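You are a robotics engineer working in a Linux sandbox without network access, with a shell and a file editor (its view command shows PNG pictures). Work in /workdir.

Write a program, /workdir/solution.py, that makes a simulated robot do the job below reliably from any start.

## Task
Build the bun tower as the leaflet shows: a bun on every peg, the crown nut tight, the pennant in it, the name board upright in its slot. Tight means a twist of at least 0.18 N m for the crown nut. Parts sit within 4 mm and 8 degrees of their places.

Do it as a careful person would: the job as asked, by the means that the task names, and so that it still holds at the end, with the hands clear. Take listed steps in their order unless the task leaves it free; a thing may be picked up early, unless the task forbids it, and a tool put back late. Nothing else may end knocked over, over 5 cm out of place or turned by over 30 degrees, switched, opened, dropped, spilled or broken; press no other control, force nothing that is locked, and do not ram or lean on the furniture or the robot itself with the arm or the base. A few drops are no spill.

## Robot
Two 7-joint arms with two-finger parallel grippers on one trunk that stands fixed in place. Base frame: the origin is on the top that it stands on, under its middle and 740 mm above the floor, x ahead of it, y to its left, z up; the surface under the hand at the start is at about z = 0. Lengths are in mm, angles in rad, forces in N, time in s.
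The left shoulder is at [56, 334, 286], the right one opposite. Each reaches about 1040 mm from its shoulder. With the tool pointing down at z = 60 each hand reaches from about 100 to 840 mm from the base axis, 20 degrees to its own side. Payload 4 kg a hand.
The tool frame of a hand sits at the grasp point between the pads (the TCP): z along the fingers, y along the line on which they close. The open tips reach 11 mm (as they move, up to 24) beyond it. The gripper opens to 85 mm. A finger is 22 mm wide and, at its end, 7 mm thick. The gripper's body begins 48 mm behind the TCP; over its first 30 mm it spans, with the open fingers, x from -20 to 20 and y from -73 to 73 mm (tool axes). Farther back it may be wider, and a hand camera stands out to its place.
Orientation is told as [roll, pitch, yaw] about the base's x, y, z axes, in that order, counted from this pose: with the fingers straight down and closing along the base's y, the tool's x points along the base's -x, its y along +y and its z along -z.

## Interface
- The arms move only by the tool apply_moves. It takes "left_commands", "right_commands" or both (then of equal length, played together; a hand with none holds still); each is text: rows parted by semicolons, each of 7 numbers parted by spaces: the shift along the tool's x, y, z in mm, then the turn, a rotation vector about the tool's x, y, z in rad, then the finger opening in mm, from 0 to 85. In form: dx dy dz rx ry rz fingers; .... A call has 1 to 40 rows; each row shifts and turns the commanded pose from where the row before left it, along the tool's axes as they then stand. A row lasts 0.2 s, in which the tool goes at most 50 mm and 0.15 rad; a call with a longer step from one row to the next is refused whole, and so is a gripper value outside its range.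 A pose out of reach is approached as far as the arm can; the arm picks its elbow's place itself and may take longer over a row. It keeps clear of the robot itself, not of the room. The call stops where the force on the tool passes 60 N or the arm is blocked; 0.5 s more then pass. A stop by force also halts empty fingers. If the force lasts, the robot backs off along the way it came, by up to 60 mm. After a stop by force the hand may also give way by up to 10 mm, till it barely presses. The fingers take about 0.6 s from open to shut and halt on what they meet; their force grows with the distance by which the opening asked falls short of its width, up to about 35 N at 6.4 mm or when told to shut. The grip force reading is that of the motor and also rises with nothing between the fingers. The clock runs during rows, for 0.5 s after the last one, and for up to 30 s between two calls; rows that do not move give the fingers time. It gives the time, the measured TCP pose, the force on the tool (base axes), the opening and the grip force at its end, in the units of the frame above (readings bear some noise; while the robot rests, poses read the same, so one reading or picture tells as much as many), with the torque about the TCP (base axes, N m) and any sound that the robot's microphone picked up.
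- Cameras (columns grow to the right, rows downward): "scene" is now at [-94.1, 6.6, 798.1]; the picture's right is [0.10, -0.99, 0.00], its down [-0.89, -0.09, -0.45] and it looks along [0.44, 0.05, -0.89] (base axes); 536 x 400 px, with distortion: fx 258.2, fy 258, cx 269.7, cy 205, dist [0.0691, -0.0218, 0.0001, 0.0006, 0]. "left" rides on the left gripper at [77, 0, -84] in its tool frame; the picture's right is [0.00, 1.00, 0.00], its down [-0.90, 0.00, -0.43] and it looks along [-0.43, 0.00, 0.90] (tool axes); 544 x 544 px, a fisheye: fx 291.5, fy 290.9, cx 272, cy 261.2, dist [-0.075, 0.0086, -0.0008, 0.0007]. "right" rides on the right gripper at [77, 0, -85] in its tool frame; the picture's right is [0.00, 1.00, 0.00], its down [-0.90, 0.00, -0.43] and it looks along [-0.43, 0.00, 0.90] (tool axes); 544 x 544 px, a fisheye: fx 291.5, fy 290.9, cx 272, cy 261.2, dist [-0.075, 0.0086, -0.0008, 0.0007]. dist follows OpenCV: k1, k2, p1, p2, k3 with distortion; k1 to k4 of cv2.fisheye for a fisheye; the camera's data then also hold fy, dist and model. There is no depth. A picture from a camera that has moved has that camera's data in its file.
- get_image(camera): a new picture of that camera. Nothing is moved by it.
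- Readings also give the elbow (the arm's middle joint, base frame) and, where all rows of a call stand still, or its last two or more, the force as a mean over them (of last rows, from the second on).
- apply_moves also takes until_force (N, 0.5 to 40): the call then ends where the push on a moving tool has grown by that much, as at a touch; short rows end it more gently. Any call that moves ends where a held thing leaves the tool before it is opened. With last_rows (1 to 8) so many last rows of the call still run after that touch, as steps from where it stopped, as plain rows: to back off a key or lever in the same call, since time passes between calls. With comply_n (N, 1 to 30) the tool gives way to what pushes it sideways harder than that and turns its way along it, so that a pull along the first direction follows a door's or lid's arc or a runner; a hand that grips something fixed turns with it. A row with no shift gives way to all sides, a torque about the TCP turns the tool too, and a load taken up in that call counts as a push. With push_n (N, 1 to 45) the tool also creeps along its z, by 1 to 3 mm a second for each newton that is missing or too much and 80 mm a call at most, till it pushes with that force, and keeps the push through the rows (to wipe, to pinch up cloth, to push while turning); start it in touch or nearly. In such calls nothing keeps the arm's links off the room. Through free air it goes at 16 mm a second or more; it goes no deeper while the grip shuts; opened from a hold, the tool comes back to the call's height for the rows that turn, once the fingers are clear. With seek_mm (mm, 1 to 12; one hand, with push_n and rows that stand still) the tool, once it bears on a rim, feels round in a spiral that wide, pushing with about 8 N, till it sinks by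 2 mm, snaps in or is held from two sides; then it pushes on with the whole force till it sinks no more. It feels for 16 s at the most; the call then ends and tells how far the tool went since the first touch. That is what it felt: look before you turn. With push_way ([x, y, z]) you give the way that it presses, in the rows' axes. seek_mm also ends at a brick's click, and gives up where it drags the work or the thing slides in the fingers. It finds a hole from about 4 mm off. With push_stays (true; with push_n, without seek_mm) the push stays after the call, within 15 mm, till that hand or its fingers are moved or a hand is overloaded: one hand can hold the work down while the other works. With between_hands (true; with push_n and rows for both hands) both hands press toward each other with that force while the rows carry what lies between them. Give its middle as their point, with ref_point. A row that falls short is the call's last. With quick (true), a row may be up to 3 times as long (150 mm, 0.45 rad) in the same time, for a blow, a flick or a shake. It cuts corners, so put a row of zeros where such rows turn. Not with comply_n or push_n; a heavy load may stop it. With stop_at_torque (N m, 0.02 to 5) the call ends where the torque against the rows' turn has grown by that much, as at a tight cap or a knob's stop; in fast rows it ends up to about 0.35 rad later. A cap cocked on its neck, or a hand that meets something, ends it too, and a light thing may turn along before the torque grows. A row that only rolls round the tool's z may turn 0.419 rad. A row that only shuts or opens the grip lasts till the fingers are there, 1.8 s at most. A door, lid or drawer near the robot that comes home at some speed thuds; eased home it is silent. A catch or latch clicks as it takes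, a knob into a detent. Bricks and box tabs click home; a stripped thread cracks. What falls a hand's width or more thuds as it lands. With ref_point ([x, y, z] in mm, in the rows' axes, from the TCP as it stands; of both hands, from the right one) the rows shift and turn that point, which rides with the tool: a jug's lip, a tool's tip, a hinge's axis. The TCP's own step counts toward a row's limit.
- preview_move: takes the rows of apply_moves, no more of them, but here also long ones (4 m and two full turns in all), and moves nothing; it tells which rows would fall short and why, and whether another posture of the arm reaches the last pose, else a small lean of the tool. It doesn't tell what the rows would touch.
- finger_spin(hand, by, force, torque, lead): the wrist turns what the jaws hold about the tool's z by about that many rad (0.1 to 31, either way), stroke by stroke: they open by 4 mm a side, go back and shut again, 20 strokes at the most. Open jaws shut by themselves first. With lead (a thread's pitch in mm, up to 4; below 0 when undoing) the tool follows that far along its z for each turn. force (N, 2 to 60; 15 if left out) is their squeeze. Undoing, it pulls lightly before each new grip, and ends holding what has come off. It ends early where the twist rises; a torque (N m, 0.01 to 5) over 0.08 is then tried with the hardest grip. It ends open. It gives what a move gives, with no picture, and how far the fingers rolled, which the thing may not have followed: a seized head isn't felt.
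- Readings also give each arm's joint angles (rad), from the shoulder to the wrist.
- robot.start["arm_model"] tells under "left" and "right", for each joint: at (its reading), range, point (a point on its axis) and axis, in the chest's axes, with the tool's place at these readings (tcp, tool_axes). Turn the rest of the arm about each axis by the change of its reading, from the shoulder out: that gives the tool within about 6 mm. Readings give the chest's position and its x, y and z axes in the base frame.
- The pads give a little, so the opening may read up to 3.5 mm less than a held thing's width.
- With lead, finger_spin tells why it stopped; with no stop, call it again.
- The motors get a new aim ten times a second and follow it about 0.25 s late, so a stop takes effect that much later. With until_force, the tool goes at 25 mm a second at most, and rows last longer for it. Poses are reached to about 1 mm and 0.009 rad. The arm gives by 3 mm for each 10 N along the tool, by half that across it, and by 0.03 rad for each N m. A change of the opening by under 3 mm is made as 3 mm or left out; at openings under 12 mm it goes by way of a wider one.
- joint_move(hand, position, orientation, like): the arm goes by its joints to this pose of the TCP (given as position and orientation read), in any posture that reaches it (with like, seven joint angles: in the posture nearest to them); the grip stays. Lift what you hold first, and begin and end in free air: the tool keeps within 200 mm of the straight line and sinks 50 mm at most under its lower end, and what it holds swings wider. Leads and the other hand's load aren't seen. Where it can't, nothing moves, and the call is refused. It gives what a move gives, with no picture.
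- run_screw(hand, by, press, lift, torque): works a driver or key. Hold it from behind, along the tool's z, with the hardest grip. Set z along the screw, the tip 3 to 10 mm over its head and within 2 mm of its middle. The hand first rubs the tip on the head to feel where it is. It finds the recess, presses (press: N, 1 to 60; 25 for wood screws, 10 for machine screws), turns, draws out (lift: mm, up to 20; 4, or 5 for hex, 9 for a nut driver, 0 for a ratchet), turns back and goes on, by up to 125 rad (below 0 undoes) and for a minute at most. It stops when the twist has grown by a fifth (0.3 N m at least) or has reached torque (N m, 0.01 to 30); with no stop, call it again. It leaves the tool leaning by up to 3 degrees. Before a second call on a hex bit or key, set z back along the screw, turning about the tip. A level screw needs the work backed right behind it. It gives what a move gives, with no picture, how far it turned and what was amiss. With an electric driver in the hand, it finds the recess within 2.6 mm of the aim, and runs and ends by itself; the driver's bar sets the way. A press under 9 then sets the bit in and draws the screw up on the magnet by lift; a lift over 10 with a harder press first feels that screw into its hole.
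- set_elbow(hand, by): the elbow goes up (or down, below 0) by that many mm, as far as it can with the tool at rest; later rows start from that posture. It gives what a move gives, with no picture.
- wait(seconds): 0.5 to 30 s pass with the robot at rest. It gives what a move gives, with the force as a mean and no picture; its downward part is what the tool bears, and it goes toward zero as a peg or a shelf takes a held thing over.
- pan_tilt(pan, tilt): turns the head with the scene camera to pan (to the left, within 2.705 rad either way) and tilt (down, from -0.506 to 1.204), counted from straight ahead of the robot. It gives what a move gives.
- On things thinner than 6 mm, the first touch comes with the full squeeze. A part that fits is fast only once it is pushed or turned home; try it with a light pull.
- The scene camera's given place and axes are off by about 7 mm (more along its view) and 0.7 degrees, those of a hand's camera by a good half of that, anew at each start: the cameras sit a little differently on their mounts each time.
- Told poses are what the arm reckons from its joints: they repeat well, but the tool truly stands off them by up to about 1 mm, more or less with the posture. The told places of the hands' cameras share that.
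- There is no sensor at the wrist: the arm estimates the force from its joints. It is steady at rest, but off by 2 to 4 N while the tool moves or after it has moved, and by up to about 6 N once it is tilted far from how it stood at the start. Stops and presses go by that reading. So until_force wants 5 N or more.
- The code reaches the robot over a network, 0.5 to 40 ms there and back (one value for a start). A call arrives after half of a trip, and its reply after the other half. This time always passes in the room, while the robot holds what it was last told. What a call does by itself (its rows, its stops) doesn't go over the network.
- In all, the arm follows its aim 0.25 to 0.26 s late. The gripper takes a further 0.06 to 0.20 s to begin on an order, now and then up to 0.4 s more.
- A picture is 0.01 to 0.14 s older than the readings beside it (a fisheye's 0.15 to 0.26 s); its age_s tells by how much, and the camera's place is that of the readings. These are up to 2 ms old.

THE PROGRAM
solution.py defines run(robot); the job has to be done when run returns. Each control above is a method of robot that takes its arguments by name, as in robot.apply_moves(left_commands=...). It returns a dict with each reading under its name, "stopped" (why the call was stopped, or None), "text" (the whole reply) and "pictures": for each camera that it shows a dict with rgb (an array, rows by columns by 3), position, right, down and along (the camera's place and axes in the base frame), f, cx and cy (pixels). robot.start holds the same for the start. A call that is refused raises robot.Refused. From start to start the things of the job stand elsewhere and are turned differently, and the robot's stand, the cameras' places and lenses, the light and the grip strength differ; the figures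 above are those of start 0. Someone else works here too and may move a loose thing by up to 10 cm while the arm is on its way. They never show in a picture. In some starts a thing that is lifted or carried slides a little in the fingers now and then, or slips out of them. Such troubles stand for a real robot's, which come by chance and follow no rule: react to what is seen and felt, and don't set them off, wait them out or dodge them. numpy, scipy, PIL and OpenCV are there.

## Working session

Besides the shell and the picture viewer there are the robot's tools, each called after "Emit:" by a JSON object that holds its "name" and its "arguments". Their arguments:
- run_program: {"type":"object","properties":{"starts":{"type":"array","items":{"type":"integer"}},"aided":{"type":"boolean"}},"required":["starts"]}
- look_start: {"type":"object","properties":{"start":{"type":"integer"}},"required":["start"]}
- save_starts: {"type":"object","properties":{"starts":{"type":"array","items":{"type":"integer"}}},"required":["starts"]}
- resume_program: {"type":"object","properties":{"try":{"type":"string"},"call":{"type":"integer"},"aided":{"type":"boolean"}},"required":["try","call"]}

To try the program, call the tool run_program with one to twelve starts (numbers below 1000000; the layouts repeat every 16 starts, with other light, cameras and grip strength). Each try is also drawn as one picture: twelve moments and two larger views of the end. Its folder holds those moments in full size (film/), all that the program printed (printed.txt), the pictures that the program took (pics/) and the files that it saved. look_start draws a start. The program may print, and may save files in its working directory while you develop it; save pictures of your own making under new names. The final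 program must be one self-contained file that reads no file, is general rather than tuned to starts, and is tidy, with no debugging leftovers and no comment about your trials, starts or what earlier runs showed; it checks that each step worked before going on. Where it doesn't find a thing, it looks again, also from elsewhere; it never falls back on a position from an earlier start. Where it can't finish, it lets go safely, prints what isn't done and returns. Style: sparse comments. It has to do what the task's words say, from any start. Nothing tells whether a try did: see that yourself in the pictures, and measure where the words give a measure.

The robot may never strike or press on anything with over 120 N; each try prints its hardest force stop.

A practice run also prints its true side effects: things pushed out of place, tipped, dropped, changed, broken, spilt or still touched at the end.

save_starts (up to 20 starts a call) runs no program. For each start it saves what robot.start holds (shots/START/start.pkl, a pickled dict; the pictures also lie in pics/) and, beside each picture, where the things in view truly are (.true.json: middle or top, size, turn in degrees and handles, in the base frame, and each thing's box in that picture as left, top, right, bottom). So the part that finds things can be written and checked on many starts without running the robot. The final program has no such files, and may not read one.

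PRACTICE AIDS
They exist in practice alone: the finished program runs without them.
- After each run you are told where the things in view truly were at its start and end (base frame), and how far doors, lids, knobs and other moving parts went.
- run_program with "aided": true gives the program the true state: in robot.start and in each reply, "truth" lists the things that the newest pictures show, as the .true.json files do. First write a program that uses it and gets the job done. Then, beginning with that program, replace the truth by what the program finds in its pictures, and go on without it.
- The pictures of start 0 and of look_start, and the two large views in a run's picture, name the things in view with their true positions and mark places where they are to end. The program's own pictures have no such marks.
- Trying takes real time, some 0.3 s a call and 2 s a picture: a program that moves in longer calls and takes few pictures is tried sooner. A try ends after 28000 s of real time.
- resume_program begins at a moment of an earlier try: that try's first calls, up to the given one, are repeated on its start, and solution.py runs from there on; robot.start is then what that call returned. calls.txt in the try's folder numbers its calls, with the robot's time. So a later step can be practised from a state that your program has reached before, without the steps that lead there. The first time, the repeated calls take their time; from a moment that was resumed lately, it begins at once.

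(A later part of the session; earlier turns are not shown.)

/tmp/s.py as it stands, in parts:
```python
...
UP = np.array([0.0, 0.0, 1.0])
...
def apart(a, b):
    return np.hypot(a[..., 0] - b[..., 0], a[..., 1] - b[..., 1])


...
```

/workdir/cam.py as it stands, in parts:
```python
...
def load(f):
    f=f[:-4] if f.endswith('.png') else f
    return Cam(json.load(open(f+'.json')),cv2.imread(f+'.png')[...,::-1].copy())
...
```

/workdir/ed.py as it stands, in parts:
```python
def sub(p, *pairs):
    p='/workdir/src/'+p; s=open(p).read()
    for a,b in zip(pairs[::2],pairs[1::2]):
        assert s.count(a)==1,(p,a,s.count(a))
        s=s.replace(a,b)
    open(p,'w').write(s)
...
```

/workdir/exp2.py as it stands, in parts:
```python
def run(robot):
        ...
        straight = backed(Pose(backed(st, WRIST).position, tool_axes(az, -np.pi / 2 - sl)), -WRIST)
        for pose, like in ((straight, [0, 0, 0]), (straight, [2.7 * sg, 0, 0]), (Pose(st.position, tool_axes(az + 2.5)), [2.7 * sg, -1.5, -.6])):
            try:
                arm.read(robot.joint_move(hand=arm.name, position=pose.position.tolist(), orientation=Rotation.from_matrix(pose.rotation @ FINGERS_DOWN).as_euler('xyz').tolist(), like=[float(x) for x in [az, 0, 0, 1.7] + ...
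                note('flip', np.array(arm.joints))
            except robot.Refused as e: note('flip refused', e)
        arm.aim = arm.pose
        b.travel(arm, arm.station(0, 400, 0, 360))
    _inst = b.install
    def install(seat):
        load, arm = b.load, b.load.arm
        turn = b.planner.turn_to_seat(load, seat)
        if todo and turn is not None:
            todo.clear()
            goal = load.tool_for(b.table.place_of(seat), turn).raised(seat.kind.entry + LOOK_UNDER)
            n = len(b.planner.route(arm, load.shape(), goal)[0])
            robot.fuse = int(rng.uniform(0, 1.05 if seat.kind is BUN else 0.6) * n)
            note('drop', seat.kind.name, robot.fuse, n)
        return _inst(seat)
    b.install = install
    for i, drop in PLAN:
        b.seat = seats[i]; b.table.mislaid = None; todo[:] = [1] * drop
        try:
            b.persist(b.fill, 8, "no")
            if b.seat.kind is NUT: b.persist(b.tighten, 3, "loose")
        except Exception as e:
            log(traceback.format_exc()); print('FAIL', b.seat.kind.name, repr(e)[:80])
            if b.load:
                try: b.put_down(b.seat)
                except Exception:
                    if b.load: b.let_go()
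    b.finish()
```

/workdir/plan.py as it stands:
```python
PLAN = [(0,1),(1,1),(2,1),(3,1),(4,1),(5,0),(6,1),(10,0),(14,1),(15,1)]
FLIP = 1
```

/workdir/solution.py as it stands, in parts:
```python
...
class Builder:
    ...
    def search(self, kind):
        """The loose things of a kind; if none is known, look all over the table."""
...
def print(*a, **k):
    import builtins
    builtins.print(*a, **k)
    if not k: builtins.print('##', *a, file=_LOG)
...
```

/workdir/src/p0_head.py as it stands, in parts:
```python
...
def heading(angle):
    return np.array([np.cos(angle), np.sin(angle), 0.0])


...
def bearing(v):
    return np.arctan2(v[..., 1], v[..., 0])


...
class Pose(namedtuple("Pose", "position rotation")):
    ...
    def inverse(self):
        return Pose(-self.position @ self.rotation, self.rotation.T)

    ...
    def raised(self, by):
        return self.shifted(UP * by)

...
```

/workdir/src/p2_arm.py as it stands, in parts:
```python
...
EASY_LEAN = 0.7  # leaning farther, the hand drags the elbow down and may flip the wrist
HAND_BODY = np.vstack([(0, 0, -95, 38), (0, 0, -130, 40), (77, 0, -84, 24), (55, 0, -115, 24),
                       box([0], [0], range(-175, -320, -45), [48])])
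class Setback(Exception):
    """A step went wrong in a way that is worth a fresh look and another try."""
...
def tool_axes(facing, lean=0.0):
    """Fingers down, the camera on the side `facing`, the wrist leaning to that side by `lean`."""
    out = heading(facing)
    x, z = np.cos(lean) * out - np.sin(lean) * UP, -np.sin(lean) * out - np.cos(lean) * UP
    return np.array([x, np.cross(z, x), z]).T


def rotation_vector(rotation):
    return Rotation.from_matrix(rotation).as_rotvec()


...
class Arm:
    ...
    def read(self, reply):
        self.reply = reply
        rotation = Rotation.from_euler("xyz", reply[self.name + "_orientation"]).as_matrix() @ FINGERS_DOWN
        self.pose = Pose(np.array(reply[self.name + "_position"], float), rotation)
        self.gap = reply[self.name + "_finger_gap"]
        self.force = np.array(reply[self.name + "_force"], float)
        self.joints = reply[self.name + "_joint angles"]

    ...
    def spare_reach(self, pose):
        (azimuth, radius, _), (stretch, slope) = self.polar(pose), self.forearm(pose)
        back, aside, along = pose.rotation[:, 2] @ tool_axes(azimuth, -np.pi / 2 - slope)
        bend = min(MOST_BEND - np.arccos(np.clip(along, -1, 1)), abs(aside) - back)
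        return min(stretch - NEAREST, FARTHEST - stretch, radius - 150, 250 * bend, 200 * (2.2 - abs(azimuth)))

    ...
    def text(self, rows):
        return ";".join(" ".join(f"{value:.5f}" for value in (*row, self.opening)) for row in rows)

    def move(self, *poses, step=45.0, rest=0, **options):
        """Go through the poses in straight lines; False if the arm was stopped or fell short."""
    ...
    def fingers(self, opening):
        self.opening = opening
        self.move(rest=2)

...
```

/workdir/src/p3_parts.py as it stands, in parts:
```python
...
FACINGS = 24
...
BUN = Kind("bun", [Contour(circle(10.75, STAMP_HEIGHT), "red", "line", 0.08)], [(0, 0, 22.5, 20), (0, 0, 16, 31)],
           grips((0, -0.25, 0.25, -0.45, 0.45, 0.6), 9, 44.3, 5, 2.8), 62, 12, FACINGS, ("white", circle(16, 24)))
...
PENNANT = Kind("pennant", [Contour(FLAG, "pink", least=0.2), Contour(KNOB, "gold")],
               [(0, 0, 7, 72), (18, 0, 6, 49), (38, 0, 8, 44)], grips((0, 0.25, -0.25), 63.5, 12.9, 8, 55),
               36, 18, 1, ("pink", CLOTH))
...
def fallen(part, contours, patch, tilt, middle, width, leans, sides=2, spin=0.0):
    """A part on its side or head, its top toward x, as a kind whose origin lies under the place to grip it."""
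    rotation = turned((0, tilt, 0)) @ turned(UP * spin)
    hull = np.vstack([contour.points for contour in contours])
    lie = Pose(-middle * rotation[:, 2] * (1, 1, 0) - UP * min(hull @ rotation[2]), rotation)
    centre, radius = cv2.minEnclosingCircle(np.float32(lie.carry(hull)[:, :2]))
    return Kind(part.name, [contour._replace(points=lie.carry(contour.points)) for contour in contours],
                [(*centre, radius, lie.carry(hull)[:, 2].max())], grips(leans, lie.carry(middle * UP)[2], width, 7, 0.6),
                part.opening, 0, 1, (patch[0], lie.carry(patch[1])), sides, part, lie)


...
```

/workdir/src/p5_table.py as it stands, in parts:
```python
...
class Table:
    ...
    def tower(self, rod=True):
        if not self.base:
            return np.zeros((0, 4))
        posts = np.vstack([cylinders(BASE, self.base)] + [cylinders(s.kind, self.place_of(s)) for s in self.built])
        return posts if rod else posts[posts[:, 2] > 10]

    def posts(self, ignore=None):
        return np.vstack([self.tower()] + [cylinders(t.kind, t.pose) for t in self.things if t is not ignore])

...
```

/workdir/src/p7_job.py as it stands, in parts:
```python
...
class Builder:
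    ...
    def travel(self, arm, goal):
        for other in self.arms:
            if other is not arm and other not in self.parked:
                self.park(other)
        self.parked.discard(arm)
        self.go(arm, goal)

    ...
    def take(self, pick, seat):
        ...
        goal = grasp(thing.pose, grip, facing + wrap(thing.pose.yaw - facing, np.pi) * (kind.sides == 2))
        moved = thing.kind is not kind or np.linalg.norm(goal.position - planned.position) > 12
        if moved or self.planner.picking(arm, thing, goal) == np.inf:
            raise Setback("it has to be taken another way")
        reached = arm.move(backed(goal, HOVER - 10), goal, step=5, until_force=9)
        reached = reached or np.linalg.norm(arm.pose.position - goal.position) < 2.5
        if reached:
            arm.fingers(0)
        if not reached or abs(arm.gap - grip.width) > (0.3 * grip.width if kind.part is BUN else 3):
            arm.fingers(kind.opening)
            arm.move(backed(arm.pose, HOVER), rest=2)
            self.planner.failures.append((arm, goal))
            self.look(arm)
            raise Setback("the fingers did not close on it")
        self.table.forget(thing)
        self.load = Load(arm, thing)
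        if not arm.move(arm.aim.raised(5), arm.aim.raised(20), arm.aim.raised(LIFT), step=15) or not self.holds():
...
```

View /workdir/v/a.png

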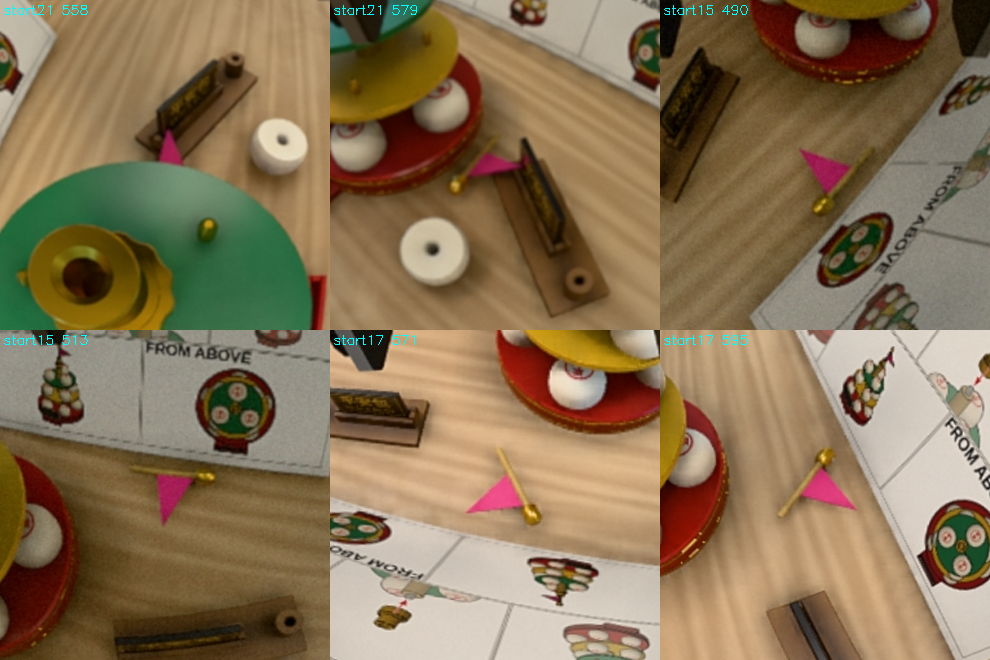

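```bash
cd /workdir && grep -h -A8 "take crown.*FALLEN" runs/029_start17/log.txt runs/029_start21/log.txt | grep -v "  look\|^elbow\|842\|^clear" | cut -c1-150 | head -22
cat src/p0_head.py src/p1_vision.py src/p2_arm.py > solution.py; cat >> solution.py <<'E'
def note(*a): pass
def run(robot):
    import re
    arm=Arm(robot,'right'); out=open('log.txt','w')
    arm.move(arm.aim.raised(380-arm.aim.position[2]))
    for z in (40,200,350):
        for ang in (0,-0.6,-1.2,-1.57,-2.0):
            for turn in (0,1.5):
                c=np.array([-60,0,z]); P=[]
                for r in range(330,0,-10):
                    p=c+r*heading(ang); P.append(Pose(p,tool_axes(bearing(p-arm.shoulder)+turn)))
                P=[p for p in P if arm.spare_reach(p)>-5]
                rows=[(*m.position,*rotation_vector(m.rotation)) for m in (a.inverse()@b for a,b in zip([arm.aim]+P,P))]
                t=robot.preview_move(right_commands=arm.text(rows))['text']
                m=re.search(r'row (\d+): ([^;]*)',t)
                print(z,ang,turn,P[int(m[1])-1].position[:2].round() if m else t[:60],m[2][-22:] if m else '',file=out,flush=True)
E
```

```text
take crown nut [215.5  62.9   0. ] right 0.4 1.39 0.8 FALLEN 94
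  1072 r [221.6  97.3  93.9] err [ 0.4 -0.2 -0.2] [ 2  0 -2] F [ 0.7 -1.3  1.3] g 50.4 q -0.1 1.4 0.1  
  1076 r [219.7  72.9  29.4] err [ 0.1 -0.1 -0.6] [ 2 -1 -1] F [ 0.7 -1.2  0.8] g 50.4 q -0.0 1.2 0.0  
  1078 r [219.7  72.9  29.4] err [ 0.  -0.2 -0.6] [ 2 -1 -1] F [ 0.5 -0.9  1.3] g 22.0 q -0.0 1.2 0.0  
  1079 r [219.7  72.9  29.4] err [ 0.  -0.2 -0.6] [ 2 -1 -1] F [ 0.7 -1.   1.3] g 50.0 q -0.0 1.2 0.0  
  1080 r [226.9  98.9  93.3] err [-0.4 -0.7 -0.4] [0 0 0] F [ 0.4 -0.7  1.1] g 50.0 q -0.0 1.4 0.0  
--
take crown nut [217.7  66.3   0. ] right 0.4 1.3 3.5 FALLEN 93
  1082 r [227.   99.7  93.9] err [-0.3 -0.5 -0.3] [ 2 -1  4] F [ 0.1 -1.1 -0.2] g 50.0 q -0.0 1.4 0.0  
  1086 r [219.9  73.   29.4] err [-0.1 -0.5 -0.4] [ 2 -1 -1] F [ 0.  -1.2  1.1] g 50.0 q -0.0 1.2 0.0  
  1087 r [219.9  73.   29.4] err [-0.1 -0.6 -0.6] [ 2 -1 -1] F [ 0.  -1.2  1.5] g 22.0 q -0.0 1.2 0.0  
  1089 r [219.9  73.   29.4] err [-0.1 -0.6 -0.7] [ 2 -1 -1] F [ 0.  -1.1  1.3] g 50.0 q -0.0 1.2 0.0  
  1090 r [227.2  98.5  93.2] err [-0.1 -0.8 -0.2] [ 2 -1  0] F [ 0.9 -0.8  0.3] g 50.0 q -0.0 1.4 0.0  
--
take crown nut [218.2  66.7   0. ] left 0 1.3 3.3 FALLEN 89
  1109 l [218.2  66.7 100.7] err [-0.6  0.7 -1.3] [3 4 0] F [-0.8 -0.4 -1.5] g 50.4 q -0.6 0.6 -2.7  
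  1113 l [217.3  67.3  30.7] err [ 0.3  0.3 -0.6] [3 4 3] F [-1.1  0.7  0.3] g 50.4 q -0.2 0.3 -2.7  
  1114 l [217.3  67.3  30.7] err [ 0.2  0.5 -0.7] [3 4 3] F [-1.2  0.8  0.8] g 16.8 q -0.2 0.3 -2.7  
  1116 l [217.3  67.3  90.7] err [ 0.5  0.6 -0. ] [3 4 3] F [-0.2  1.2 -3.4] g 16.8 q -0.3 0.5 -2.6  
--
take crown nut [ 249.  -668.8    0. ] right 0.4 -0.56 1.0 FALLEN 89
  884 r [ 277.7 -686.8   93.9] err [ 0.7  0.4 -0.3] [ 3 -7  0] F [-1.   0.6 -0.2] g 50.4 q 0.0 1.2 0.3  
```

Emit:
{"name": "run_program", "arguments": {"starts": [15], "aided": true}}

```text
start 15: the program ran to its end; ended at 2 s after 31 calls; force stops 0; side effects: none; picture: runs/030_start15/film.png
truly, at the start (base frame, mm): bun tower base middle [273.0, -572.0, 92.0], turned -90.0 degrees; wide tower tier middle [43.0, -778.0, 26.0], turned 4.0 degrees; small tower tier middle [291.0, -926.0, 26.0], turned -16.0 degrees; model bun middle [36.0, -579.0, 16.0], turned -157.0 degrees; model bun middle [5.0, -156.0, 16.0], turned -37.0 degrees; model bun middle [443.0, -318.0, 16.0], turned 77.0 degrees; model bun middle [456.0, -200.0, 16.0], turned 7.0 degrees; model bun middle [164.0, -404.0, 16.0], turned -24.0 degrees; model bun middle [307.0, -389.0, 16.0], turned 89.0 degrees; model bun middle [205.0, -264.0, 16.0], turned -50.0 degrees; model bun middle [170.0, -177.0, 16.0], turned -118.0 degrees; model bun middle [236.0, -83.0, 16.0], turned 86.0 degrees; model bun middle [341.0, -122.0, 16.0], turned -54.0 degrees; model bun middle [4.0, -498.0, 16.0], turned 139.0 degrees; model bun middle [315.0, -310.0, 16.0], turned -148.0 degrees; pennant middle [290.0, -807.0, 43.0], turned 16.0 degrees
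truly, at the end (base frame, mm): bun tower base middle [273.0, -572.0, 92.0], turned -90.0 degrees; wide tower tier middle [43.0, -778.0, 26.0], turned 4.0 degrees; small tower tier middle [291.0, -926.0, 26.0], turned -16.0 degrees; model bun middle [36.0, -579.0, 16.0], turned -157.0 degrees; model bun middle [5.0, -156.0, 16.0], turned -37.0 degrees; model bun middle [443.0, -318.0, 16.0], turned 77.0 degrees; model bun middle [456.0, -200.0, 16.0], turned 7.0 degrees; model bun middle [164.0, -404.0, 16.0], turned -24.0 degrees; model bun middle [307.0, -389.0, 16.0], turned 89.0 degrees; model bun middle [205.0, -264.0, 16.0], turned -50.0 degrees; model bun middle [170.0, -177.0, 16.0], turned -118.0 degrees; model bun middle [236.0, -83.0, 16.0], turned 86.0 degrees; model bun middle [341.0, -122.0, 16.0], turned -54.0 degrees; model bun middle [4.0, -498.0, 16.0], turned 139.0 degrees; model bun middle [315.0, -310.0, 16.0], turned -148.0 degrees; pennant middle [290.0, -807.0, 43.0], turned 16.0 degrees
```

```bash
cd /workdir && paste - - < runs/030_start15/log.txt
```

```text
40 0 0 [270.   0.] (1 is at the shoulder)	40 0 1.5 [270.   0.] (1 is at the shoulder)
40 -0.6 0 [ 56. -79.] (1 is at the shoulder)	40 -0.6 1.5 [ 56. -79.] (1 is at the shoulder)
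40 -1.2 0 [-24. -93.]  meet the robot's body	40 -1.2 1.5 [-24. -93.]  meet the robot's body
40 -1.57 0 [ -60. -110.]  meet the robot's body	40 -1.57 1.5 [ -60. -110.]  meet the robot's body
40 -2.0 0 [-106. -100.]  meet the robot's body	40 -2.0 1.5 [-106. -100.]  meet the robot's body
200 0 0 [270.   0.] (1 is at the shoulder)	200 0 1.5 [270.   0.] (1 is at the shoulder)
200 -0.6 0 [ 212. -186.] (1 is at the shoulder)	200 -0.6 1.5 [ 188. -169.]  meet the robot's body
200 -1.2 0 [  12. -186.]  meet the robot's body	200 -1.2 1.5 [  12. -186.]  meet the robot's body
200 -1.57 0 [ -60. -170.]  meet the robot's body	200 -1.57 1.5 [ -60. -170.]  meet the robot's body
200 -2.0 0 [-106. -100.]  meet the robot's body	200 -2.0 1.5 [-106. -100.]  meet the robot's body
350 0 0 [270.   0.] (1 is at the shoulder)	350 0 1.5 [270.   0.] (1 is at the shoulder)
350 -0.6 0 [ 212. -186.] (1 is at the shoulder)	350 -0.6 1.5 [ 212. -186.] (1 is at the shoulder)
350 -1.2 0 [  12. -186.]  meet the robot's body	350 -1.2 1.5 [  -2. -149.] (1 is at the shoulder)
350 -1.57 0 [ -60. -170.]  meet the robot's body	350 -1.57 1.5 [ -60. -170.]  meet the robot's body
350 -2.0 0 [-106. -100.]  meet the robot's body	350 -2.0 1.5 [-106. -100.] (1 is at the shoulder)
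```

```bash
cd /workdir
python3 - <<'E'
from ed import *
sub('p2_arm.py','HAND_BODY = ','MAST = (-70, 0, 60, 900)\nHAND_BODY = ')
sub('p5_table.py','np.vstack([self.tower()] + [','np.vstack([MAST, self.tower()] + [')
sub('p3_parts.py','part.opening, 0, 1, (patch','min(part.opening, width + 15 + 5 * (part.turns > 2)), 0, 1, (patch')
sub('p7_job.py','''        if not reached or abs(arm.gap - grip.width) > (0.3 * grip.width if kind.part is BUN else 3):''','''        tapered = kind.part and kind.part.turns == FACINGS
        if not reached or abs(arm.gap - grip.width) > (0.3 * grip.width if tapered else 3):''')
s=open('exp2.py').read()
s=s.replace("            todo.clear()\n","""            todo.clear()
            if seat.kind is PENNANT:
                spots, doubt = b.table.spots(100); spot = spots[np.argmin(apart(spots, b.table.base.position + (-30, 330, 0)) + 3 * doubt)]
                b.travel(arm, Pose(spot + 110 * UP, tool_axes(bearing(spot - arm.shoulder) + rng.uniform(-2.5, 2.5), 0.3)))
                arm.fingers(60); arm.fingers(0); raise Setback('DROPPED')
""")
s=s.replace("    _inst = b.install\n","""    _inst = b.install
    _cand = b.table.candidates
    b.table.candidates = lambda kind: [t for t in _cand(kind) if t.kind.part and t.votes > 0.9] or _cand(kind)
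""").replace("b.fill, 8,","b.fill, 12,")
open('exp2.py','w').write(s)
open('plan.py','w').write("PLAN = [(0,1),(1,1),(2,1),(3,1),(4,0),(5,0),(6,1),(10,0),(11,1),(14,0),(15,1)]\nFLIP = 0\n")
E
./mk.sh mockx.py sab.py plan.py exp2.py; (time python3 mock.py 029_start28 50) 2>&1 | sort | uniq -c | tail -12; grep -c CREEP /tmp/mock/log.txt; grep -B3 -A1 CREEP keep/029_start17/log.txt keep/029_start15/log.txt -h | cut -c1-140;  ./mk.sh sab.py plan.py exp2.py
```

```text
unused globals []
long lines [530] lines 1662
      1 
      2 bun: it fell from the fingers
      2 bun: it is not where it was
      1 bun: the left arm stopped on its way
      1 bun: the right arm stopped on its way
      1 enough
      1 real	1m16.546s
      1 sys	0m0.918s
      1 user	1m24.443s
0
  719 r [571.3  48.8  26.6] err [-0.4  0.5  0.3] [-2  0  5] F [-0.6  0.1  0.8] g 43.8 q 0.6 0.7 -0.4  
  721 r [571.3  48.8  86.6] err [-0.5  0.8  0.4] [-2  0  5] F [-0.4 -0.3 -0.5] g 43.8 q 0.6 0.8 -0.4  
install bun 4 [ 320.1 -293.1   24. ]
CREEP
  759 r [ 322.9 -296.2  117.9] err [ 0.2 -0.4  0.1] [-1 -2  4] F [0.1 0.  1.4] g 43.8 q 0.4 0.8 2.8  
--
  510 r [ 440.1 -316.3   25.3] err [0.2 0.  0.6] [-2  1  5] F [-0.8 -1.2  4.2] g 43.9 q -0.5 0.5 -2.1  
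  512 r [ 440.1 -316.3   85.3] err [-1.   0.  -0.1] [-2  1  7] F [-1.2 -0.3  0.6] g 43.9 q -0.6 0.5 -1.7  
install bun 2 [ 231.9 -534.2   24. ]
CREEP
  538 r [ 229.9 -535.2  116.9] err [0.5 0.5 1.1] [-3 -1  4] F [0.5 1.  1.8] g 43.9 q -1.6 0.9 0.5  
unused globals []
long lines [530] lines 1662
```

Emit:
{"name": "run_program", "arguments": {"starts": [21,19,24,28], "aided": true}}

```text
start 21: the program ran to its end; ended at 2195 s after 761 calls; force stops 0; side effects: none; picture: runs/031_start21/film.png
truly, at the start (base frame, mm): bun tower base middle [335.0, -268.0, 92.0], turned -85.0 degrees; wide tower tier middle [108.0, -504.0, 26.0], turned -83.0 degrees; small tower tier middle [410.0, -611.0, 26.0], turned 176.0 degrees; model bun middle [123.0, -251.0, 16.0], turned -18.0 degrees; model bun middle [108.0, 84.0, 16.0], turned 81.0 degrees; model bun middle [328.0, -31.0, 16.0], turned -1.0 degrees; model bun middle [31.0, -121.0, 16.0], turned 126.0 degrees; model bun middle [251.0, -422.0, 16.0], turned 101.0 degrees; model bun middle [338.0, 79.0, 16.0], turned -57.0 degrees; model bun middle [509.0, 27.0, 16.0], turned -61.0 degrees; model bun middle [431.0, 113.0, 16.0], turned -58.0 degrees; model bun middle [301.0, -124.0, 16.0], turned 139.0 degrees; model bun middle [181.0, -86.0, 16.0], turned 37.0 degrees; model bun middle [435.0, 21.0, 16.0], turned 29.0 degrees; model bun middle [439.0, -62.0, 16.0], turned 174.0 degrees; pennant middle [354.0, -508.0, 43.0], turned -26.0 degrees
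truly, at the end (base frame, mm): bun tower base middle [335.0, -268.0, 92.0], turned -85.0 degrees; wide tower tier middle [345.0, -267.0, 96.0], turned 4.0 degrees; small tower tier middle [345.0, -267.0, 148.0], turned -86.0 degrees; model bun middle [168.0, 31.0, 16.0], turned -44.0 degrees; model bun middle [108.0, 84.0, 16.0], turned 81.0 degrees; model bun middle [291.0, -234.0, 40.0], turned -166.0 degrees; model bun middle [31.0, -121.0, 16.0], turned 126.0 degrees; model bun middle [409.0, -262.0, 40.0], turned 76.0 degrees; model bun middle [378.0, -229.0, 92.0], turned -102.0 degrees; model bun middle [384.0, -264.0, 144.0], turned -42.0 degrees; model bun middle [431.0, 113.0, 16.0], turned -58.0 degrees; model bun middle [297.0, -309.0, 40.0], turned 166.0 degrees; model bun middle [370.0, -326.0, 40.0], turned -33.0 degrees; model bun middle [503.0, -69.0, 16.0], turned 111.0 degrees; model bun middle [360.0, -205.0, 40.0], turned 179.0 degrees; pennant middle [345.0, -287.0, 225.0], turned -91.0 degrees
bun: the left arm stopped on its way
bun: it fell from the fingers
bun: the left arm stopped on its way
bun: it fell from the fingers
bun: it is not where it was
bun: the left arm stopped on its way
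bun: it fell from the fingers
bun: the left arm stopped on its way
bun: the left arm stopped on its way
bun: the left arm stopped on its way
bun: it fell from the fingers
bun: it has to be taken another way
bun: the left arm stopped on its way
bun: it fell from the fingers
wide tier: it did not come up
wide tier: it fell from the fingers
bun: the left arm stopped on its way
bun: it fell from the fingers
bun: the left arm stopped on its way
bun: it fell from the fingers
pennant: DROPPED
pennant: it fell from the fingers
pennant: it did not come up
pennant: it fell from the fingers

start 19: the program ran to its end; ended at 4097 s after 1269 calls; force stops 0; side effects: none; picture: runs/031_start19/film.png
truly, at the start (base frame, mm): bun tower base middle [195.0, -65.0, 92.0], turned -84.0 degrees; wide tower tier middle [271.0, -305.0, 26.0], turned -87.0 degrees; small tower tier middle [471.0, -399.0, 26.0], turned -85.0 degrees; model bun middle [61.0, 172.0, 16.0], turned -4.0 degrees; model bun middle [425.0, -105.0, 16.0], turned 31.0 degrees; model bun middle [231.0, 138.0, 16.0], turned 74.0 degrees; model bun middle [326.0, 343.0, 16.0], turned -172.0 degrees; model bun middle [400.0, 8.0, 16.0], turned -33.0 degrees; model bun middle [354.0, 118.0, 16.0], turned -15.0 degrees; model bun middle [458.0, 338.0, 16.0], turned -64.0 degrees; model bun middle [216.0, 339.0, 16.0], turned -26.0 degrees; model bun middle [489.0, 152.0, 16.0], turned 67.0 degrees; model bun middle [208.0, 227.0, 16.0], turned 179.0 degrees; model bun middle [465.0, 263.0, 16.0], turned 54.0 degrees; model bun middle [380.0, 261.0, 16.0], turned -58.0 degrees; pennant middle [437.0, -305.0, 43.0], turned -3.0 degrees
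truly, at the end (base frame, mm): bun tower base middle [194.0, -65.0, 92.0], turned -84.0 degrees; wide tower tier middle [205.0, -64.0, 96.0], turned -84.0 degrees; small tower tier middle [204.0, -65.0, 148.0], turned 35.0 degrees; model bun middle [245.0, -62.0, 144.0], turned -154.0 degrees; model bun middle [268.0, -58.0, 40.0], turned 104.0 degrees; model bun middle [326.0, 343.0, 16.0], turned -172.0 degrees; model bun middle [231.0, -123.0, 40.0], turned 69.0 degrees; model bun middle [158.0, -107.0, 40.0], turned 123.0 degrees; model bun middle [458.0, 338.0, 16.0], turned -64.0 degrees; model bun middle [216.0, 339.0, 16.0], turned -26.0 degrees; model bun middle [489.0, 152.0, 16.0], turned 67.0 degrees; model bun middle [237.0, -25.0, 92.0], turned 173.0 degrees; model bun middle [359.0, 130.0, 16.0], turned -107.0 degrees; model bun middle [380.0, 261.0, 16.0], turned -58.0 degrees; pennant middle [207.0, -86.0, 224.0], turned -88.0 degrees; name board middle [421.0, -236.0, 30.0], turned -93.0 degrees
bun: it did not come up
bun: it fell from the fingers
bun: the left arm stopped on its way
bun: it fell from the fingers
bun: the left arm stopped on its way
bun: it fell from the fingers
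bun: no way to take it was seen
bun: no way to take it was seen
bun: no way to take it was seen
bun: no way to take it was seen
bun: no way to take it was seen
bun: no way to take it was seen
bun: no way to take it was seen
bun: it is not where it was
bun: the left arm stopped on its way
bun: it fell from the fingers
bun: the right arm stopped on its way
bun: it fell from the fingers
bun: it is not where it was
bun: the left arm stopped on its way
bun: it fell from the fingers
bun: the right arm stopped on its way
FAIL bun Unfinished('no')
bun: the fingers did not close on it
bun: the left arm stopped on its way
bun: it fell from the fingers
bun: the right arm stopped on its way
bun: it fell from the fingers
bun: it has to be taken another way
bun: it is not where it was
bun: the left arm stopped on its way
bun: it fell from the fingers
bun: it is not where it was
pennant: DROPPED
pennant: it fell from the fingers
pennant: the right arm stopped on its way
pennant: it fell from the fingers
pennant: it is not on its seat
pennant: no way to take it was seen
pennant: no way to take it was seen

start 24: the program ran to its end; ended at 646 s after 363 calls; force stops 0; side effects: bt bun5 on the floor; picture: runs/031_start24/film.png
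truly, at the start (base frame, mm): bun tower base middle [353.0, -28.0, 92.0], turned -92.0 degrees; wide tower tier middle [258.0, -252.0, 26.0], turned -156.0 degrees; small tower tier middle [482.0, -415.0, 26.0], turned 6.0 degrees; model bun middle [125.0, -52.0, 16.0], turned -6.0 degrees; model bun middle [112.0, 55.0, 16.0], turned 112.0 degrees; model bun middle [278.0, 275.0, 16.0], turned -48.0 degrees; model bun middle [131.0, 186.0, 16.0], turned -168.0 degrees; model bun middle [535.0, 176.0, 16.0], turned 170.0 degrees; model bun middle [315.0, 122.0, 16.0], turned -177.0 degrees; model bun middle [591.0, 332.0, 16.0], turned -34.0 degrees; model bun middle [467.0, 107.0, 16.0], turned 100.0 degrees; model bun middle [200.0, 100.0, 16.0], turned 80.0 degrees; model bun middle [364.0, 194.0, 16.0], turned -125.0 degrees; model bun middle [193.0, 274.0, 16.0], turned -40.0 degrees; model bun middle [318.0, 366.0, 16.0], turned -24.0 degrees; pennant middle [434.0, -283.0, 43.0], turned -20.0 degrees
truly, at the end (base frame, mm): bun tower base middle [353.0, -28.0, 92.0], turned -92.0 degrees; wide tower tier middle [364.0, -29.0, 96.0], turned 169.0 degrees; small tower tier middle [364.0, -29.0, 148.0], turned 28.0 degrees; model bun middle [125.0, -52.0, 16.0], turned -6.0 degrees; model bun middle [112.0, 55.0, 16.0], turned 112.0 degrees; model bun middle [278.0, 275.0, 16.0], turned -48.0 degrees; model bun middle [131.0, 186.0, 16.0], turned -168.0 degrees; model bun middle [535.0, 176.0, 16.0], turned 170.0 degrees; model bun middle [-164.0, -232.0, -724.0], turned -82.0 degrees; model bun middle [591.0, 332.0, 16.0], turned -34.0 degrees; model bun middle [467.0, 107.0, 16.0], turned 100.0 degrees; model bun middle [200.0, 100.0, 16.0], turned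 80.0 degrees; model bun middle [364.0, 194.0, 16.0], turned -125.0 degrees; model bun middle [193.0, 274.0, 16.0], turned -40.0 degrees; model bun middle [365.0, 393.0, 16.0], turned -41.0 degrees; pennant middle [434.0, -283.0, 43.0], turned -20.0 degrees
un Unfinished('no')
bun: the left arm stopped on its way
bun: the left arm stopped on its way
bun: the left arm stopped on its way
bun: the left arm stopped on its way
bun: the left arm stopped on its way
bun: the left arm stopped on its way
bun: the left arm stopped on its way
bun: the left arm stopped on its way
bun: the left arm stopped on its way
bun: the left arm stopped on its way
bun: the left arm stopped on its way
bun: the left arm stopped on its way
FAIL bun Unfinished('no')
bun: the left arm stopped on its way
bun: the left arm stopped on its way
bun: the left arm stopped on its way
bun: the left arm stopped on its way
bun: the left arm stopped on its way
bun: the left arm stopped on its way
bun: the left arm stopped on its way
bun: the left arm stopped on its way
bun: the left arm stopped on its way
bun: the left arm stopped on its way
bun: the left arm stopped on its way
bun: the left arm stopped on its way
FAIL bun Unfinished('no')
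bun: the left arm stopped on its way
bun: the left arm stopped on its way
bun: the left arm stopped on its way
bun: the left arm stopped on its way
bun: the left arm stopped on its way
bun: the left arm stopped on its way
bun: the left arm stopped on its way
bun: the left arm stopped on its way
bun: the left arm stopped on its way
bun: the left arm stopped on its way
bun: the left arm stopped on its way
bun: the left arm stopped on its way
FAIL bun Unfinished('no')
crown nut: the left arm stopped on its way
crown nut: the left arm stopped on its way
crown nut: the left arm stopped on its way
crown nut: the left arm stopped on its way
crown nut: the left arm stopped on its way
crown nut: the left arm stopped on its way
crown nut: the left arm stopped on its way
crown nut: the left arm stopped on its way
crown nut: the left arm stopped on its way
crown nut: the left arm stopped on its way
crown nut: the left arm stopped on its way
crown nut: the left arm stopped on its way
FAIL crown nut Unfinished('no')
pennant: the left arm stopped on its way
pennant: the left arm stopped on its way
pennant: the left arm stopped on its way
pennant: the left arm stopped on its way
pennant: the left arm stopped on its way
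pennant: the left arm stopped on its way
pennant: the left arm stopped on its way
pennant: the left arm stopped on its way
pennant: the left arm stopped on its way
pennant: the left arm stopped on its way
pennant: the left arm stopped on its way
pennant: the left arm stopped on its way
FAIL pennant Unfinished('no')

start 28: the program ran to its end; ended at 2432 s after 801 calls; force stops 0; side effects: none; picture: runs/031_start28/film.png
truly, at the start (base frame, mm): bun tower base middle [311.0, -61.0, 92.0], turned -92.0 degrees; wide tower tier middle [295.0, -255.0, 26.0], turned -91.0 degrees; small tower tier middle [396.0, -438.0, 26.0], turned 144.0 degrees; model bun middle [188.0, 117.0, 16.0], turned 36.0 degrees; model bun middle [329.0, 307.0, 16.0], turned -107.0 degrees; model bun middle [529.0, 259.0, 16.0], turned -12.0 degrees; model bun middle [60.0, 241.0, 16.0], turned -63.0 degrees; model bun middle [302.0, 116.0, 16.0], turned 159.0 degrees; model bun middle [247.0, 210.0, 16.0], turned -119.0 degrees; model bun middle [422.0, 183.0, 16.0], turned -19.0 degrees; model bun middle [159.0, 332.0, 16.0], turned 170.0 degrees; model bun middle [463.0, 22.0, 16.0], turned -16.0 degrees; model bun middle [491.0, 194.0, 16.0], turned -175.0 degrees; model bun middle [497.0, 393.0, 16.0], turned 136.0 degrees; model bun middle [89.0, 125.0, 16.0], turned -118.0 degrees; pennant middle [467.0, -318.0, 43.0], turned -12.0 degrees
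truly, at the end (base frame, mm): bun tower base middle [310.0, -61.0, 92.0], turned -92.0 degrees; wide tower tier middle [321.0, -61.0, 96.0], turned -93.0 degrees; small tower tier middle [320.0, -62.0, 148.0], turned -93.0 degrees; model bun middle [206.0, 129.0, 16.0], turned -35.0 degrees; model bun middle [529.0, 259.0, 16.0], turned -12.0 degrees; model bun middle [60.0, 241.0, 16.0], turned -63.0 degrees; model bun middle [267.0, -98.0, 40.0], turned -145.0 degrees; model bun middle [339.0, -124.0, 40.0], turned -109.0 degrees; model bun middle [271.0, -22.0, 40.0], turned -93.0 degrees; model bun middle [159.0, 332.0, 16.0], turned 170.0 degrees; model bun middle [384.0, -64.0, 40.0], turned 96.0 degrees; model bun middle [359.0, -27.0, 92.0], turned -85.0 degrees; model bun middle [497.0, 393.0, 16.0], turned 136.0 degrees; model bun middle [361.0, -63.0, 144.0], turned -30.0 degrees; pennant middle [320.0, -84.0, 223.0], turned -91.0 degrees; name board middle [463.0, -247.0, 30.0], turned -102.0 degrees
bun: the left arm stopped on its way
bun: it fell from the fingers
bun: the left arm stopped on its way
bun: it fell from the fingers
bun: it is not where it was
bun: the left arm stopped on its way
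bun: it fell from the fingers
bun: the right arm stopped on its way
bun: it fell from the fingers
bun: it has to be taken another way
bun: it has to be taken another way
bun: the left arm stopped on its way
bun: it fell from the fingers
bun: it is not where it was
bun: the left arm stopped on its way
bun: it fell from the fingers
bun: the fingers did not close on it
pennant: DROPPED
pennant: it fell from the fingers
```

```bash
cd /workdir && cp -r runs/031_* keep/; cat > sm.sh <<'E'
python3 sm.py "$@" | sed 's/ DROP <the [a-z]* arm stopped on i[t]*> <it fell from the fingers>/ DROP/g; s/ <no way to take it was seen>/ NOWAY/g;s/ <it is not where it was>/ NOT/g; s/ C(0.0,0.0|0.0)//g; s/ <it has to be taken another>/ OTHER/g; s/ <the fingers did not close >/ MISS/g'
E
sh sm.sh runs/031_*
```

```text
031_start19  | bun:r <it did not come up> <it fell from the fingers> | bun:l DROP | bun:l DROP NOWAY NOWAY NOWAY NOWAY NOWAY NOWAY NOWAY | bun:lF116 NOT | bun:l . | bun:l DROP | bun:r-1.25F180 DOWN <the right arm stopped on i> <it fell from the fingers> | bun:l-1.25F180 NOT | bun:l-0.8F127 DOWN-lying CREEP | bun:l-0.4F116 DOWN | bun:l-1.25F171 DOWN <the left arm stopped on it> <it fell from the fingers> | bun:r-1.25F173 DOWN <the right arm stopped on i> DOWN UNWIND UNWIND UNWIND | bun:rF180 DOWN-lying <## FAIL bun Unfinished('no> | bun:l-1.25F170 CREEP MISS | bun:l-1.25F170 DOWN | bun:l DROP | bun:l . | bun:l . | wid:r0.45 H(1.4,-0.2,1.1|2,-21,-5|0.5) t-9.4 97 6 . . | bun:r0.25 DROP UNWIND | bun:r-1.25F180 OTHER | bun:r-1.2F108 UNWIND DOWN | bun:r-1.25F180 NOT | bun:r . | sma:r H(-0.6,0.7,-1.0|20,15,-0|0.83) t10.0 . | bun:r-1.25F170 DOWN | bun:l DROP | bun:lF172 DOWN-lying | bun:r-1.25F179 NOT | bun:l . q3 | cro:r0.3 DOWN | cro:l H(0.3,0.3,-2.8|0,0,0|0.76) . sp206 sp203 sp200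 | pen:r DROP <it fell from the fingers> | pen:r-0.9F86 DOWN-lying <the right arm stopped on i> <it fell from the fingers> | pen:r-0.7F86 DOWN-lying | pen:l-0.9F86 H(-1.2,10.1,3.4|128,9,8|0.66) . C(-0.6,-0.2|0.06) c0.00 c0.00 c0.00 C(-1.2,-0.7|0.15) c0.00 <it is not on its seat> NOWAY NOWAY | pen:r-1.1F86 H(1.2,4.6,0.8|69,-28,13|0.59) 16 16 S .
031_start21  | bun:l DROP | bun:l-1.25F167 DOWN <the left arm stopped on it> <it fell from the fingers> | bun:r-1.25F180 DOWN-lying UNWIND UNWIND UNWIND | bun:l-1.25F179 NOT | bun:l-0.25 . | bun:l0.45 DROP | bun:l-1.25F173 DOWN UNWIND <the left arm stopped on it> DOWN <the left arm stopped on it> DOWN UNWIND | bun:l . | bun:l DROP | bun:r-1.25F179 OTHER | bun:r-1.2F101 DOWN | bun:r-1.25F180 DOWN | bun:l . | bun:l DROP | bun:r-1.25F170 DOWN | bun:l 7 8 S . | bun:r0.25 7 . | wid:r0.45 <it did not come up> <it fell from the fingers> | wid:r0.45 t0.5 . | bun:l DROP | bun:r-1.25F174 DOWN | bun:l . | sma:r t6.3 . | bun:l-0.25 DROP | bun:l-0.25 . | cro:r . sp205 sp204 sp201 sp200 | pen:r DROP <it fell from the fingers> | pen:r-0.9F86 <it did not come up> <it fell from the fingers> | pen:r-1.1F86 DOWN-lying | pen:r-0.9F86 H(0.8,3.1,0.4|46,-28,3|0.64) 18 18 S -2
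031_start24  | bun:l DROP | bun:rF168 DOWN-lying | bun:l-1.25F166 DOWN <the left arm stopped on it> DOWN <the left arm stopped on it> DOWN <the left arm stopped on it> DOWN <the left arm stopped on it> DOWN <the left arm stopped on it> DOWN <the left arm stopped on it> DOWN <the left arm stopped on it> DOWN <the left arm stopped on it> DOWN <the left arm stopped on it> <## FAIL bun Unfinished('no> DOWN | bun:l <the left arm stopped on it> | bun:l <the left arm stopped on it> | bun:l <the left arm stopped on it> | bun:l <the left arm stopped on it> | bun:l <the left arm stopped on it> | bun:l <the left arm stopped on it> | bun:l <the left arm stopped on it> | bun:l <the left arm stopped on it> | bun:l <the left arm stopped on it> | bun:l <the left arm stopped on it> | bun:l <the left arm stopped on it> | bun:l <the left arm stopped on it> <## FAIL bun Unfinished('no> | bun:l <the left arm stopped on it> | bun:l <the left arm stopped on it> | bun:l <the left arm stopped on it> | bun:l <the left arm stopped on it> | bun:l <the left arm stopped on it> | bun:l <the left arm stopped on it> | bun:l <the left arm stopped on it> | bun:l <the left arm stopped on it> | bun:l <the left arm stopped on it> | bun:l <the left arm stopped on it> | bun:l <the left arm stopped on it> | bun:l <the left arm stopped on it> <## FAIL bun Unfinished('no> | bun:l <the left arm stopped on it> | bun:l <the left arm stopped on it> | bun:l <the left arm stopped on it> | bun:l <the left arm stopped on it> | bun:l <the left arm stopped on it> | bun:l <the left arm stopped on it> | bun:l <the left arm stopped on it> | bun:l <the left arm stopped on it> | bun:l <the left arm stopped on it> | bun:l <the left arm stopped on it> | bun:l <the left arm stopped on it> | bun:l <the left arm stopped on it> <## FAIL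 bun Unfinished('no> | bun:l <the left arm stopped on it> | bun:l <the left arm stopped on it> | bun:l <the left arm stopped on it> | bun:l <the left arm stopped on it> | bun:l <the left arm stopped on it> | bun:l <the left arm stopped on it> | bun:l <the left arm stopped on it> | bun:l <the left arm stopped on it> | bun:l <the left arm stopped on it> | bun:l <the left arm stopped on it> | bun:l <the left arm stopped on it> | bun:l <the left arm stopped on it> <## FAIL bun Unfinished('no> | wid:r0.45 t0.1 112 80 . | bun:l <the left arm stopped on it> | bun:l <the left arm stopped on it> | bun:l <the left arm stopped on it> | bun:l <the left arm stopped on it> | bun:l <the left arm stopped on it> | bun:l <the left arm stopped on it> | bun:l <the left arm stopped on it> | bun:l <the left arm stopped on it> | bun:l <the left arm stopped on it> | bun:l <the left arm stopped on it> | bun:l <the left arm stopped on it> | bun:l <the left arm stopped on it> <## FAIL bun Unfinished('no> | sma:r t4.7 54 . | bun:l <the left arm stopped on it> | bun:l <the left arm stopped on it> | bun:l <the left arm stopped on it> | bun:l <the left arm stopped on it> | bun:l <the left arm stopped on it> | bun:l <the left arm stopped on it> | bun:l <the left arm stopped on it> | bun:l <the left arm stopped on it> | bun:l <the left arm stopped on it> | bun:l <the left arm stopped on it> | bun:l <the left arm stopped on it> | bun:l <the left arm stopped on it> <## FAIL bun Unfinished('no> | cro:l <the left arm stopped on it> | cro:l <the left arm stopped on it> | cro:l <the left arm stopped on it> | cro:l <the left arm stopped on it> | cro:l <the left arm stopped on it> | cro:l <the left arm stopped on it> | cro:l <the left arm stopped on it> | cro:l <the left arm stopped on it> | cro:l <the left arm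 stopped on it> | cro:l <the left arm stopped on it> | cro:l <the left arm stopped on it> | cro:l <the left arm stopped on it> <## FAIL crown nut Unfinish> | pen:l0.25 <the left arm stopped on it> | pen:l0.25 <the left arm stopped on it> | pen:l0.25 <the left arm stopped on it> | pen:l0.25 <the left arm stopped on it> | pen:l0.25 <the left arm stopped on it> | pen:l0.25 <the left arm stopped on it> | pen:l0.25 <the left arm stopped on it> | pen:l0.25 <the left arm stopped on it> | pen:l0.25 <the left arm stopped on it> | pen:l0.25 <the left arm stopped on it> | pen:l0.25 <the left arm stopped on it> | pen:l0.25 <the left arm stopped on it> <## FAIL pennant Unfinished>
031_start28  | bun:l DROP | bun:l DROP | bun:l-1.25F180 CREEP NOT | bun:r CREEP T? 8 . | bun:l-1.25F170 CREEP DOWN | bun:l DROP | bun:l-1.25F180 DOWN | bun:l . | bun:r DROP | bun:l-1.25F180 OTHER | bun:r0.3F102 DOWN | bun:l-1.25F180 OTHER | bun:r0.3F102 DOWN | bun:r-1.25F179 DOWN | bun:l . | bun:r . | wid:r0.45 t6.5 96 96 S 7 . | bun:l DROP | bun:r-1.25F180 DOWN-lying | bun:l-1.25F180 DOWN | bun:l-1.25F168 NOT | bun:l . | sma:r t0.7 . | bun:l-1.25F172 DOWN | bun:l DROP | bun:l-1.25F170 MISS | bun:r-1.25F172 DOWN | bun:l . | cro:l . sp207 sp204 sp201 | pen:r DROP <it fell from the fingers> | pen:r-0.7F86 . .
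```

```bash
cd /workdir
sed -i 's/$/ | cut -c1-1300/' sm.sh; n=$(grep -n "1.25.*FALLEN" runs/031_start24/log.txt | head -1 | cut -d: -f1); sed -n "$n,+75p" runs/031_start24/log.txt | grep -v "^clear\|  look" | sed 's/err \[[^]]*\] \[[^]]*\] F \[[^]]*\]//; s/hand out of reach, approached as far as the arm can//' | cut -c1-170 | sed -n '1p;17,50p'; grep -h "out of reach" runs/031_start{19,21,28}/log.txt | sed 's/err \[[^]]*\] \[[^]]*\] F \[[^]]*\]//; s/hand out of reach, approached as far as the arm can//' | cut -c1-170
```

```text
take bun [516.8 256.9   0.6] left -1.25 -0.8 5.8 FALLEN 166
  356 l [216.6 601.8 360.6]  g 46.0 q 0.3 -1.4 -1.7  
down [450. 220.   0.] 
  357 l [173.1 620.8 360. ]  g 46.0 q 0.4 -1.4 -1.6  left : row 2 (row 2: joint 5 at its end (1 is at the shoulder); short by 13.0 mm and 0.035 rad)
## bun: the left arm stopped on its way
  358 l [206.6 605.6 361.4]  g 46.0 q 0.4 -1.4 -1.6  
down [450. 220.   0.] 
  360 l [173.1 620.8 360. ]  g 46.0 q 0.4 -1.4 -1.6  left : row 2 (row 2: joint 5 at its end (1 is at the shoulder); short by 31.0 mm and 0.087 rad)
## bun: the left arm stopped on its way
  361 l [201.6 607.9 362.5]  g 46.0 q 0.4 -1.4 -1.6  
down [450. 220.   0.] 
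  363 l [173.1 620.8 360. ]  g 46.0 q -0.1 -1.4 -1.6  left : row 2 (row 2: joint 5 at its end (1 is at the shoulder); short by 28.0 mm and 0.087 rad)
## bun: the left arm stopped on its way
  364 l [197.2 608.9 362.2]  g 46.0 q -0.1 -1.4 -1.6  
down [450. 220.   0.] 
  365 l [173.1 620.8 360. ]  g 46.0 q -0.1 -1.4 -1.6  left : row 2 (row 2: joint 5 at its end (1 is at the shoulder); short by 24.0 mm and 0.087 rad)
## bun: the left arm stopped on its way
  366 l [194.2 609.9 363.1]  g 46.0 q -0.1 -1.4 -1.6  
down [450. 220.   0.] 
  368 l [173.1 620.8 360. ]  g 46.0 q -0.1 -1.4 -1.6  left : row 2 (row 2: joint 5 at its end (1 is at the shoulder); short by 21.0 mm and 0.087 rad)
## bun: the left arm stopped on its way
  369 l [191.4 610.9 363.3]  g 46.0 q -0.1 -1.4 -1.6  
down [450. 220.   0.] 
  370 l [173.1 620.8 360. ]  g 46.0 q -0.1 -1.4 -1.6  left : row 2 (row 2: joint 5 at its end (1 is at the shoulder); short by 18.0 mm and 0.087 rad)
## bun: the left arm stopped on its way
  372 l [189.  610.8 362.6]  g 46.0 q -0.1 -1.4 -1.6  
down [450. 220.   0.] 
  374 l [173.1 620.8 360. ]  g 46.0 q -0.5 -1.4 -1.6  left : row 2 (row 2: joint 5 at its end (1 is at the shoulder); short by 17.0 mm and 0.07 rad)
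## bun: the left arm stopped on its way
  375 l [186.7 610.8 363.5]  g 46.0 q -0.5 -1.4 -1.6  
down [450. 220.   0.] 
  376 l [173.1 620.8 360. ]  g 46.0 q -0.5 -1.4 -1.6  left : row 2 (row 2: joint 5 at its end (1 is at the shoulder); short by 15.0 mm and 0.07 rad)
## bun: the left arm stopped on its way
Traceback (most recent call last):
  File "solution.py", line 1761, in run
  1655 r [350.6  71.5 272.3]  g 43.7 q 1.5 -1.0 -1.0  right : row 4 (row 4: the arm would meet the robot's body; short by 18.0 mm and 0.035 rad)
```

```bash
cd /workdir && n=$(grep -n "1.25.*FALLEN" runs/031_start24/log.txt | head -1 | cut -d: -f1); sed -n "$n,+75p" runs/031_start24/log.txt | grep -v "^clear\|  look" | sed 's/err \[[^]]*\] \[[^]]*\] F \[[^]]*\]//; s/hand out of reach, approached as far as the arm can//' | cut -c1-110 | sed -n '2,16p'; python3 - <<'E'
import pickle,numpy as np
s=pickle.load(open('/workdir/shots/0/start.pkl','rb'))
m=s['arm_model']
for a in('left','right'):
    print(a,[ (j['range']) for j in m[a]['joints']] if 'joints' in m[a] else m[a].keys())
E
grep -B8 -m1 "joint 1, 6" runs/031_start21/log.txt | sed 's/err \[[^]]*\] \[[^]]*\] F \[[^]]*\]//' | cut -c1-110
```

```text
  323 l [427.5 239.1 211.4]  g 62.4 q -0.4 1.0 1.5  
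  324 l [405.9 255.4 211.4]  g 62.4 q -0.4 0.9 1.5  
  326 l [424.9 272.4 211.4]  g 62.4 q -0.3 0.8 1.7  
  328 l [457.7 310.  171.2]  g 62.4 q -0.6 0.6 2.6  
  332 l [457.7 310.   50.7]  g 62.4 q -1.0 -0.1 2.2  
  338 l [502.3 262.7  28.6]  g 62.4 q -1.1 -0.2 2.1  
  340 l [502.3 262.7  28.6]  g 46.0 q -1.1 -0.2 2.1  
  341 l [502.3 262.7  88.6]  g 46.0 q -1.2 -0.3 2.0  
down [270. 160.   0.] 
elbow 248 True [-0.749, 1.107, -0.258, 2.358, 1.248, -1.096, 0.374] None
  348 l [501.8 261.  282.5]  g 46.0 q -0.2 -0.8 -1.1  
  351 l [436.  412.6 360. ]  g 46.0 q 0.0 -1.2 -1.8  
  354 l [225.8 598.4 360. ]  g 46.0 q 0.3 -1.4 -1.7  
  354 l [173.1 620.8 360. ]  g 46.0 q 0.3 -1.4 -1.7  left : row 1 (row 1: joint 5 at its end (1 is at the shou
## bun: the left arm stopped on its way
left dict_keys(['at', 'range', 'point', 'axis', 'slides', 'tcp', 'tool_axes'])
right dict_keys(['at', 'range', 'point', 'axis', 'slides', 'tcp', 'tool_axes'])
clear
  574 l [253.5 556.  360. ]  g 44.4 q 1.2 1.8 -0.7  
elbow 89 False [0.979, -0.424, 1.358, 1.689, 0.374, 1.632, -0.401] None
  577 l [310.2 458.4 360. ]  g 44.4 q 1.5 1.7 -0.2  
  579 l [328.6 362.6 360. ]  g 44.4 q 1.6 1.8 -0.1  
  580 l [323.8 275.  360. ]  g 44.4 q 1.6 1.9 0.0  
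  582 l [303.1 190.  360. ]  g 44.4 q 1.7 2.0 0.2  
elbow 39 True [3.049, -0.461, 1.761, 1.634, 0.567, 1.965, 0.211] None
  584 l [260.4 100.7 360. ]  g 44.4 q 1.6 2.0 0.1  left hand out of reach, approached as far as the arm can: r
```

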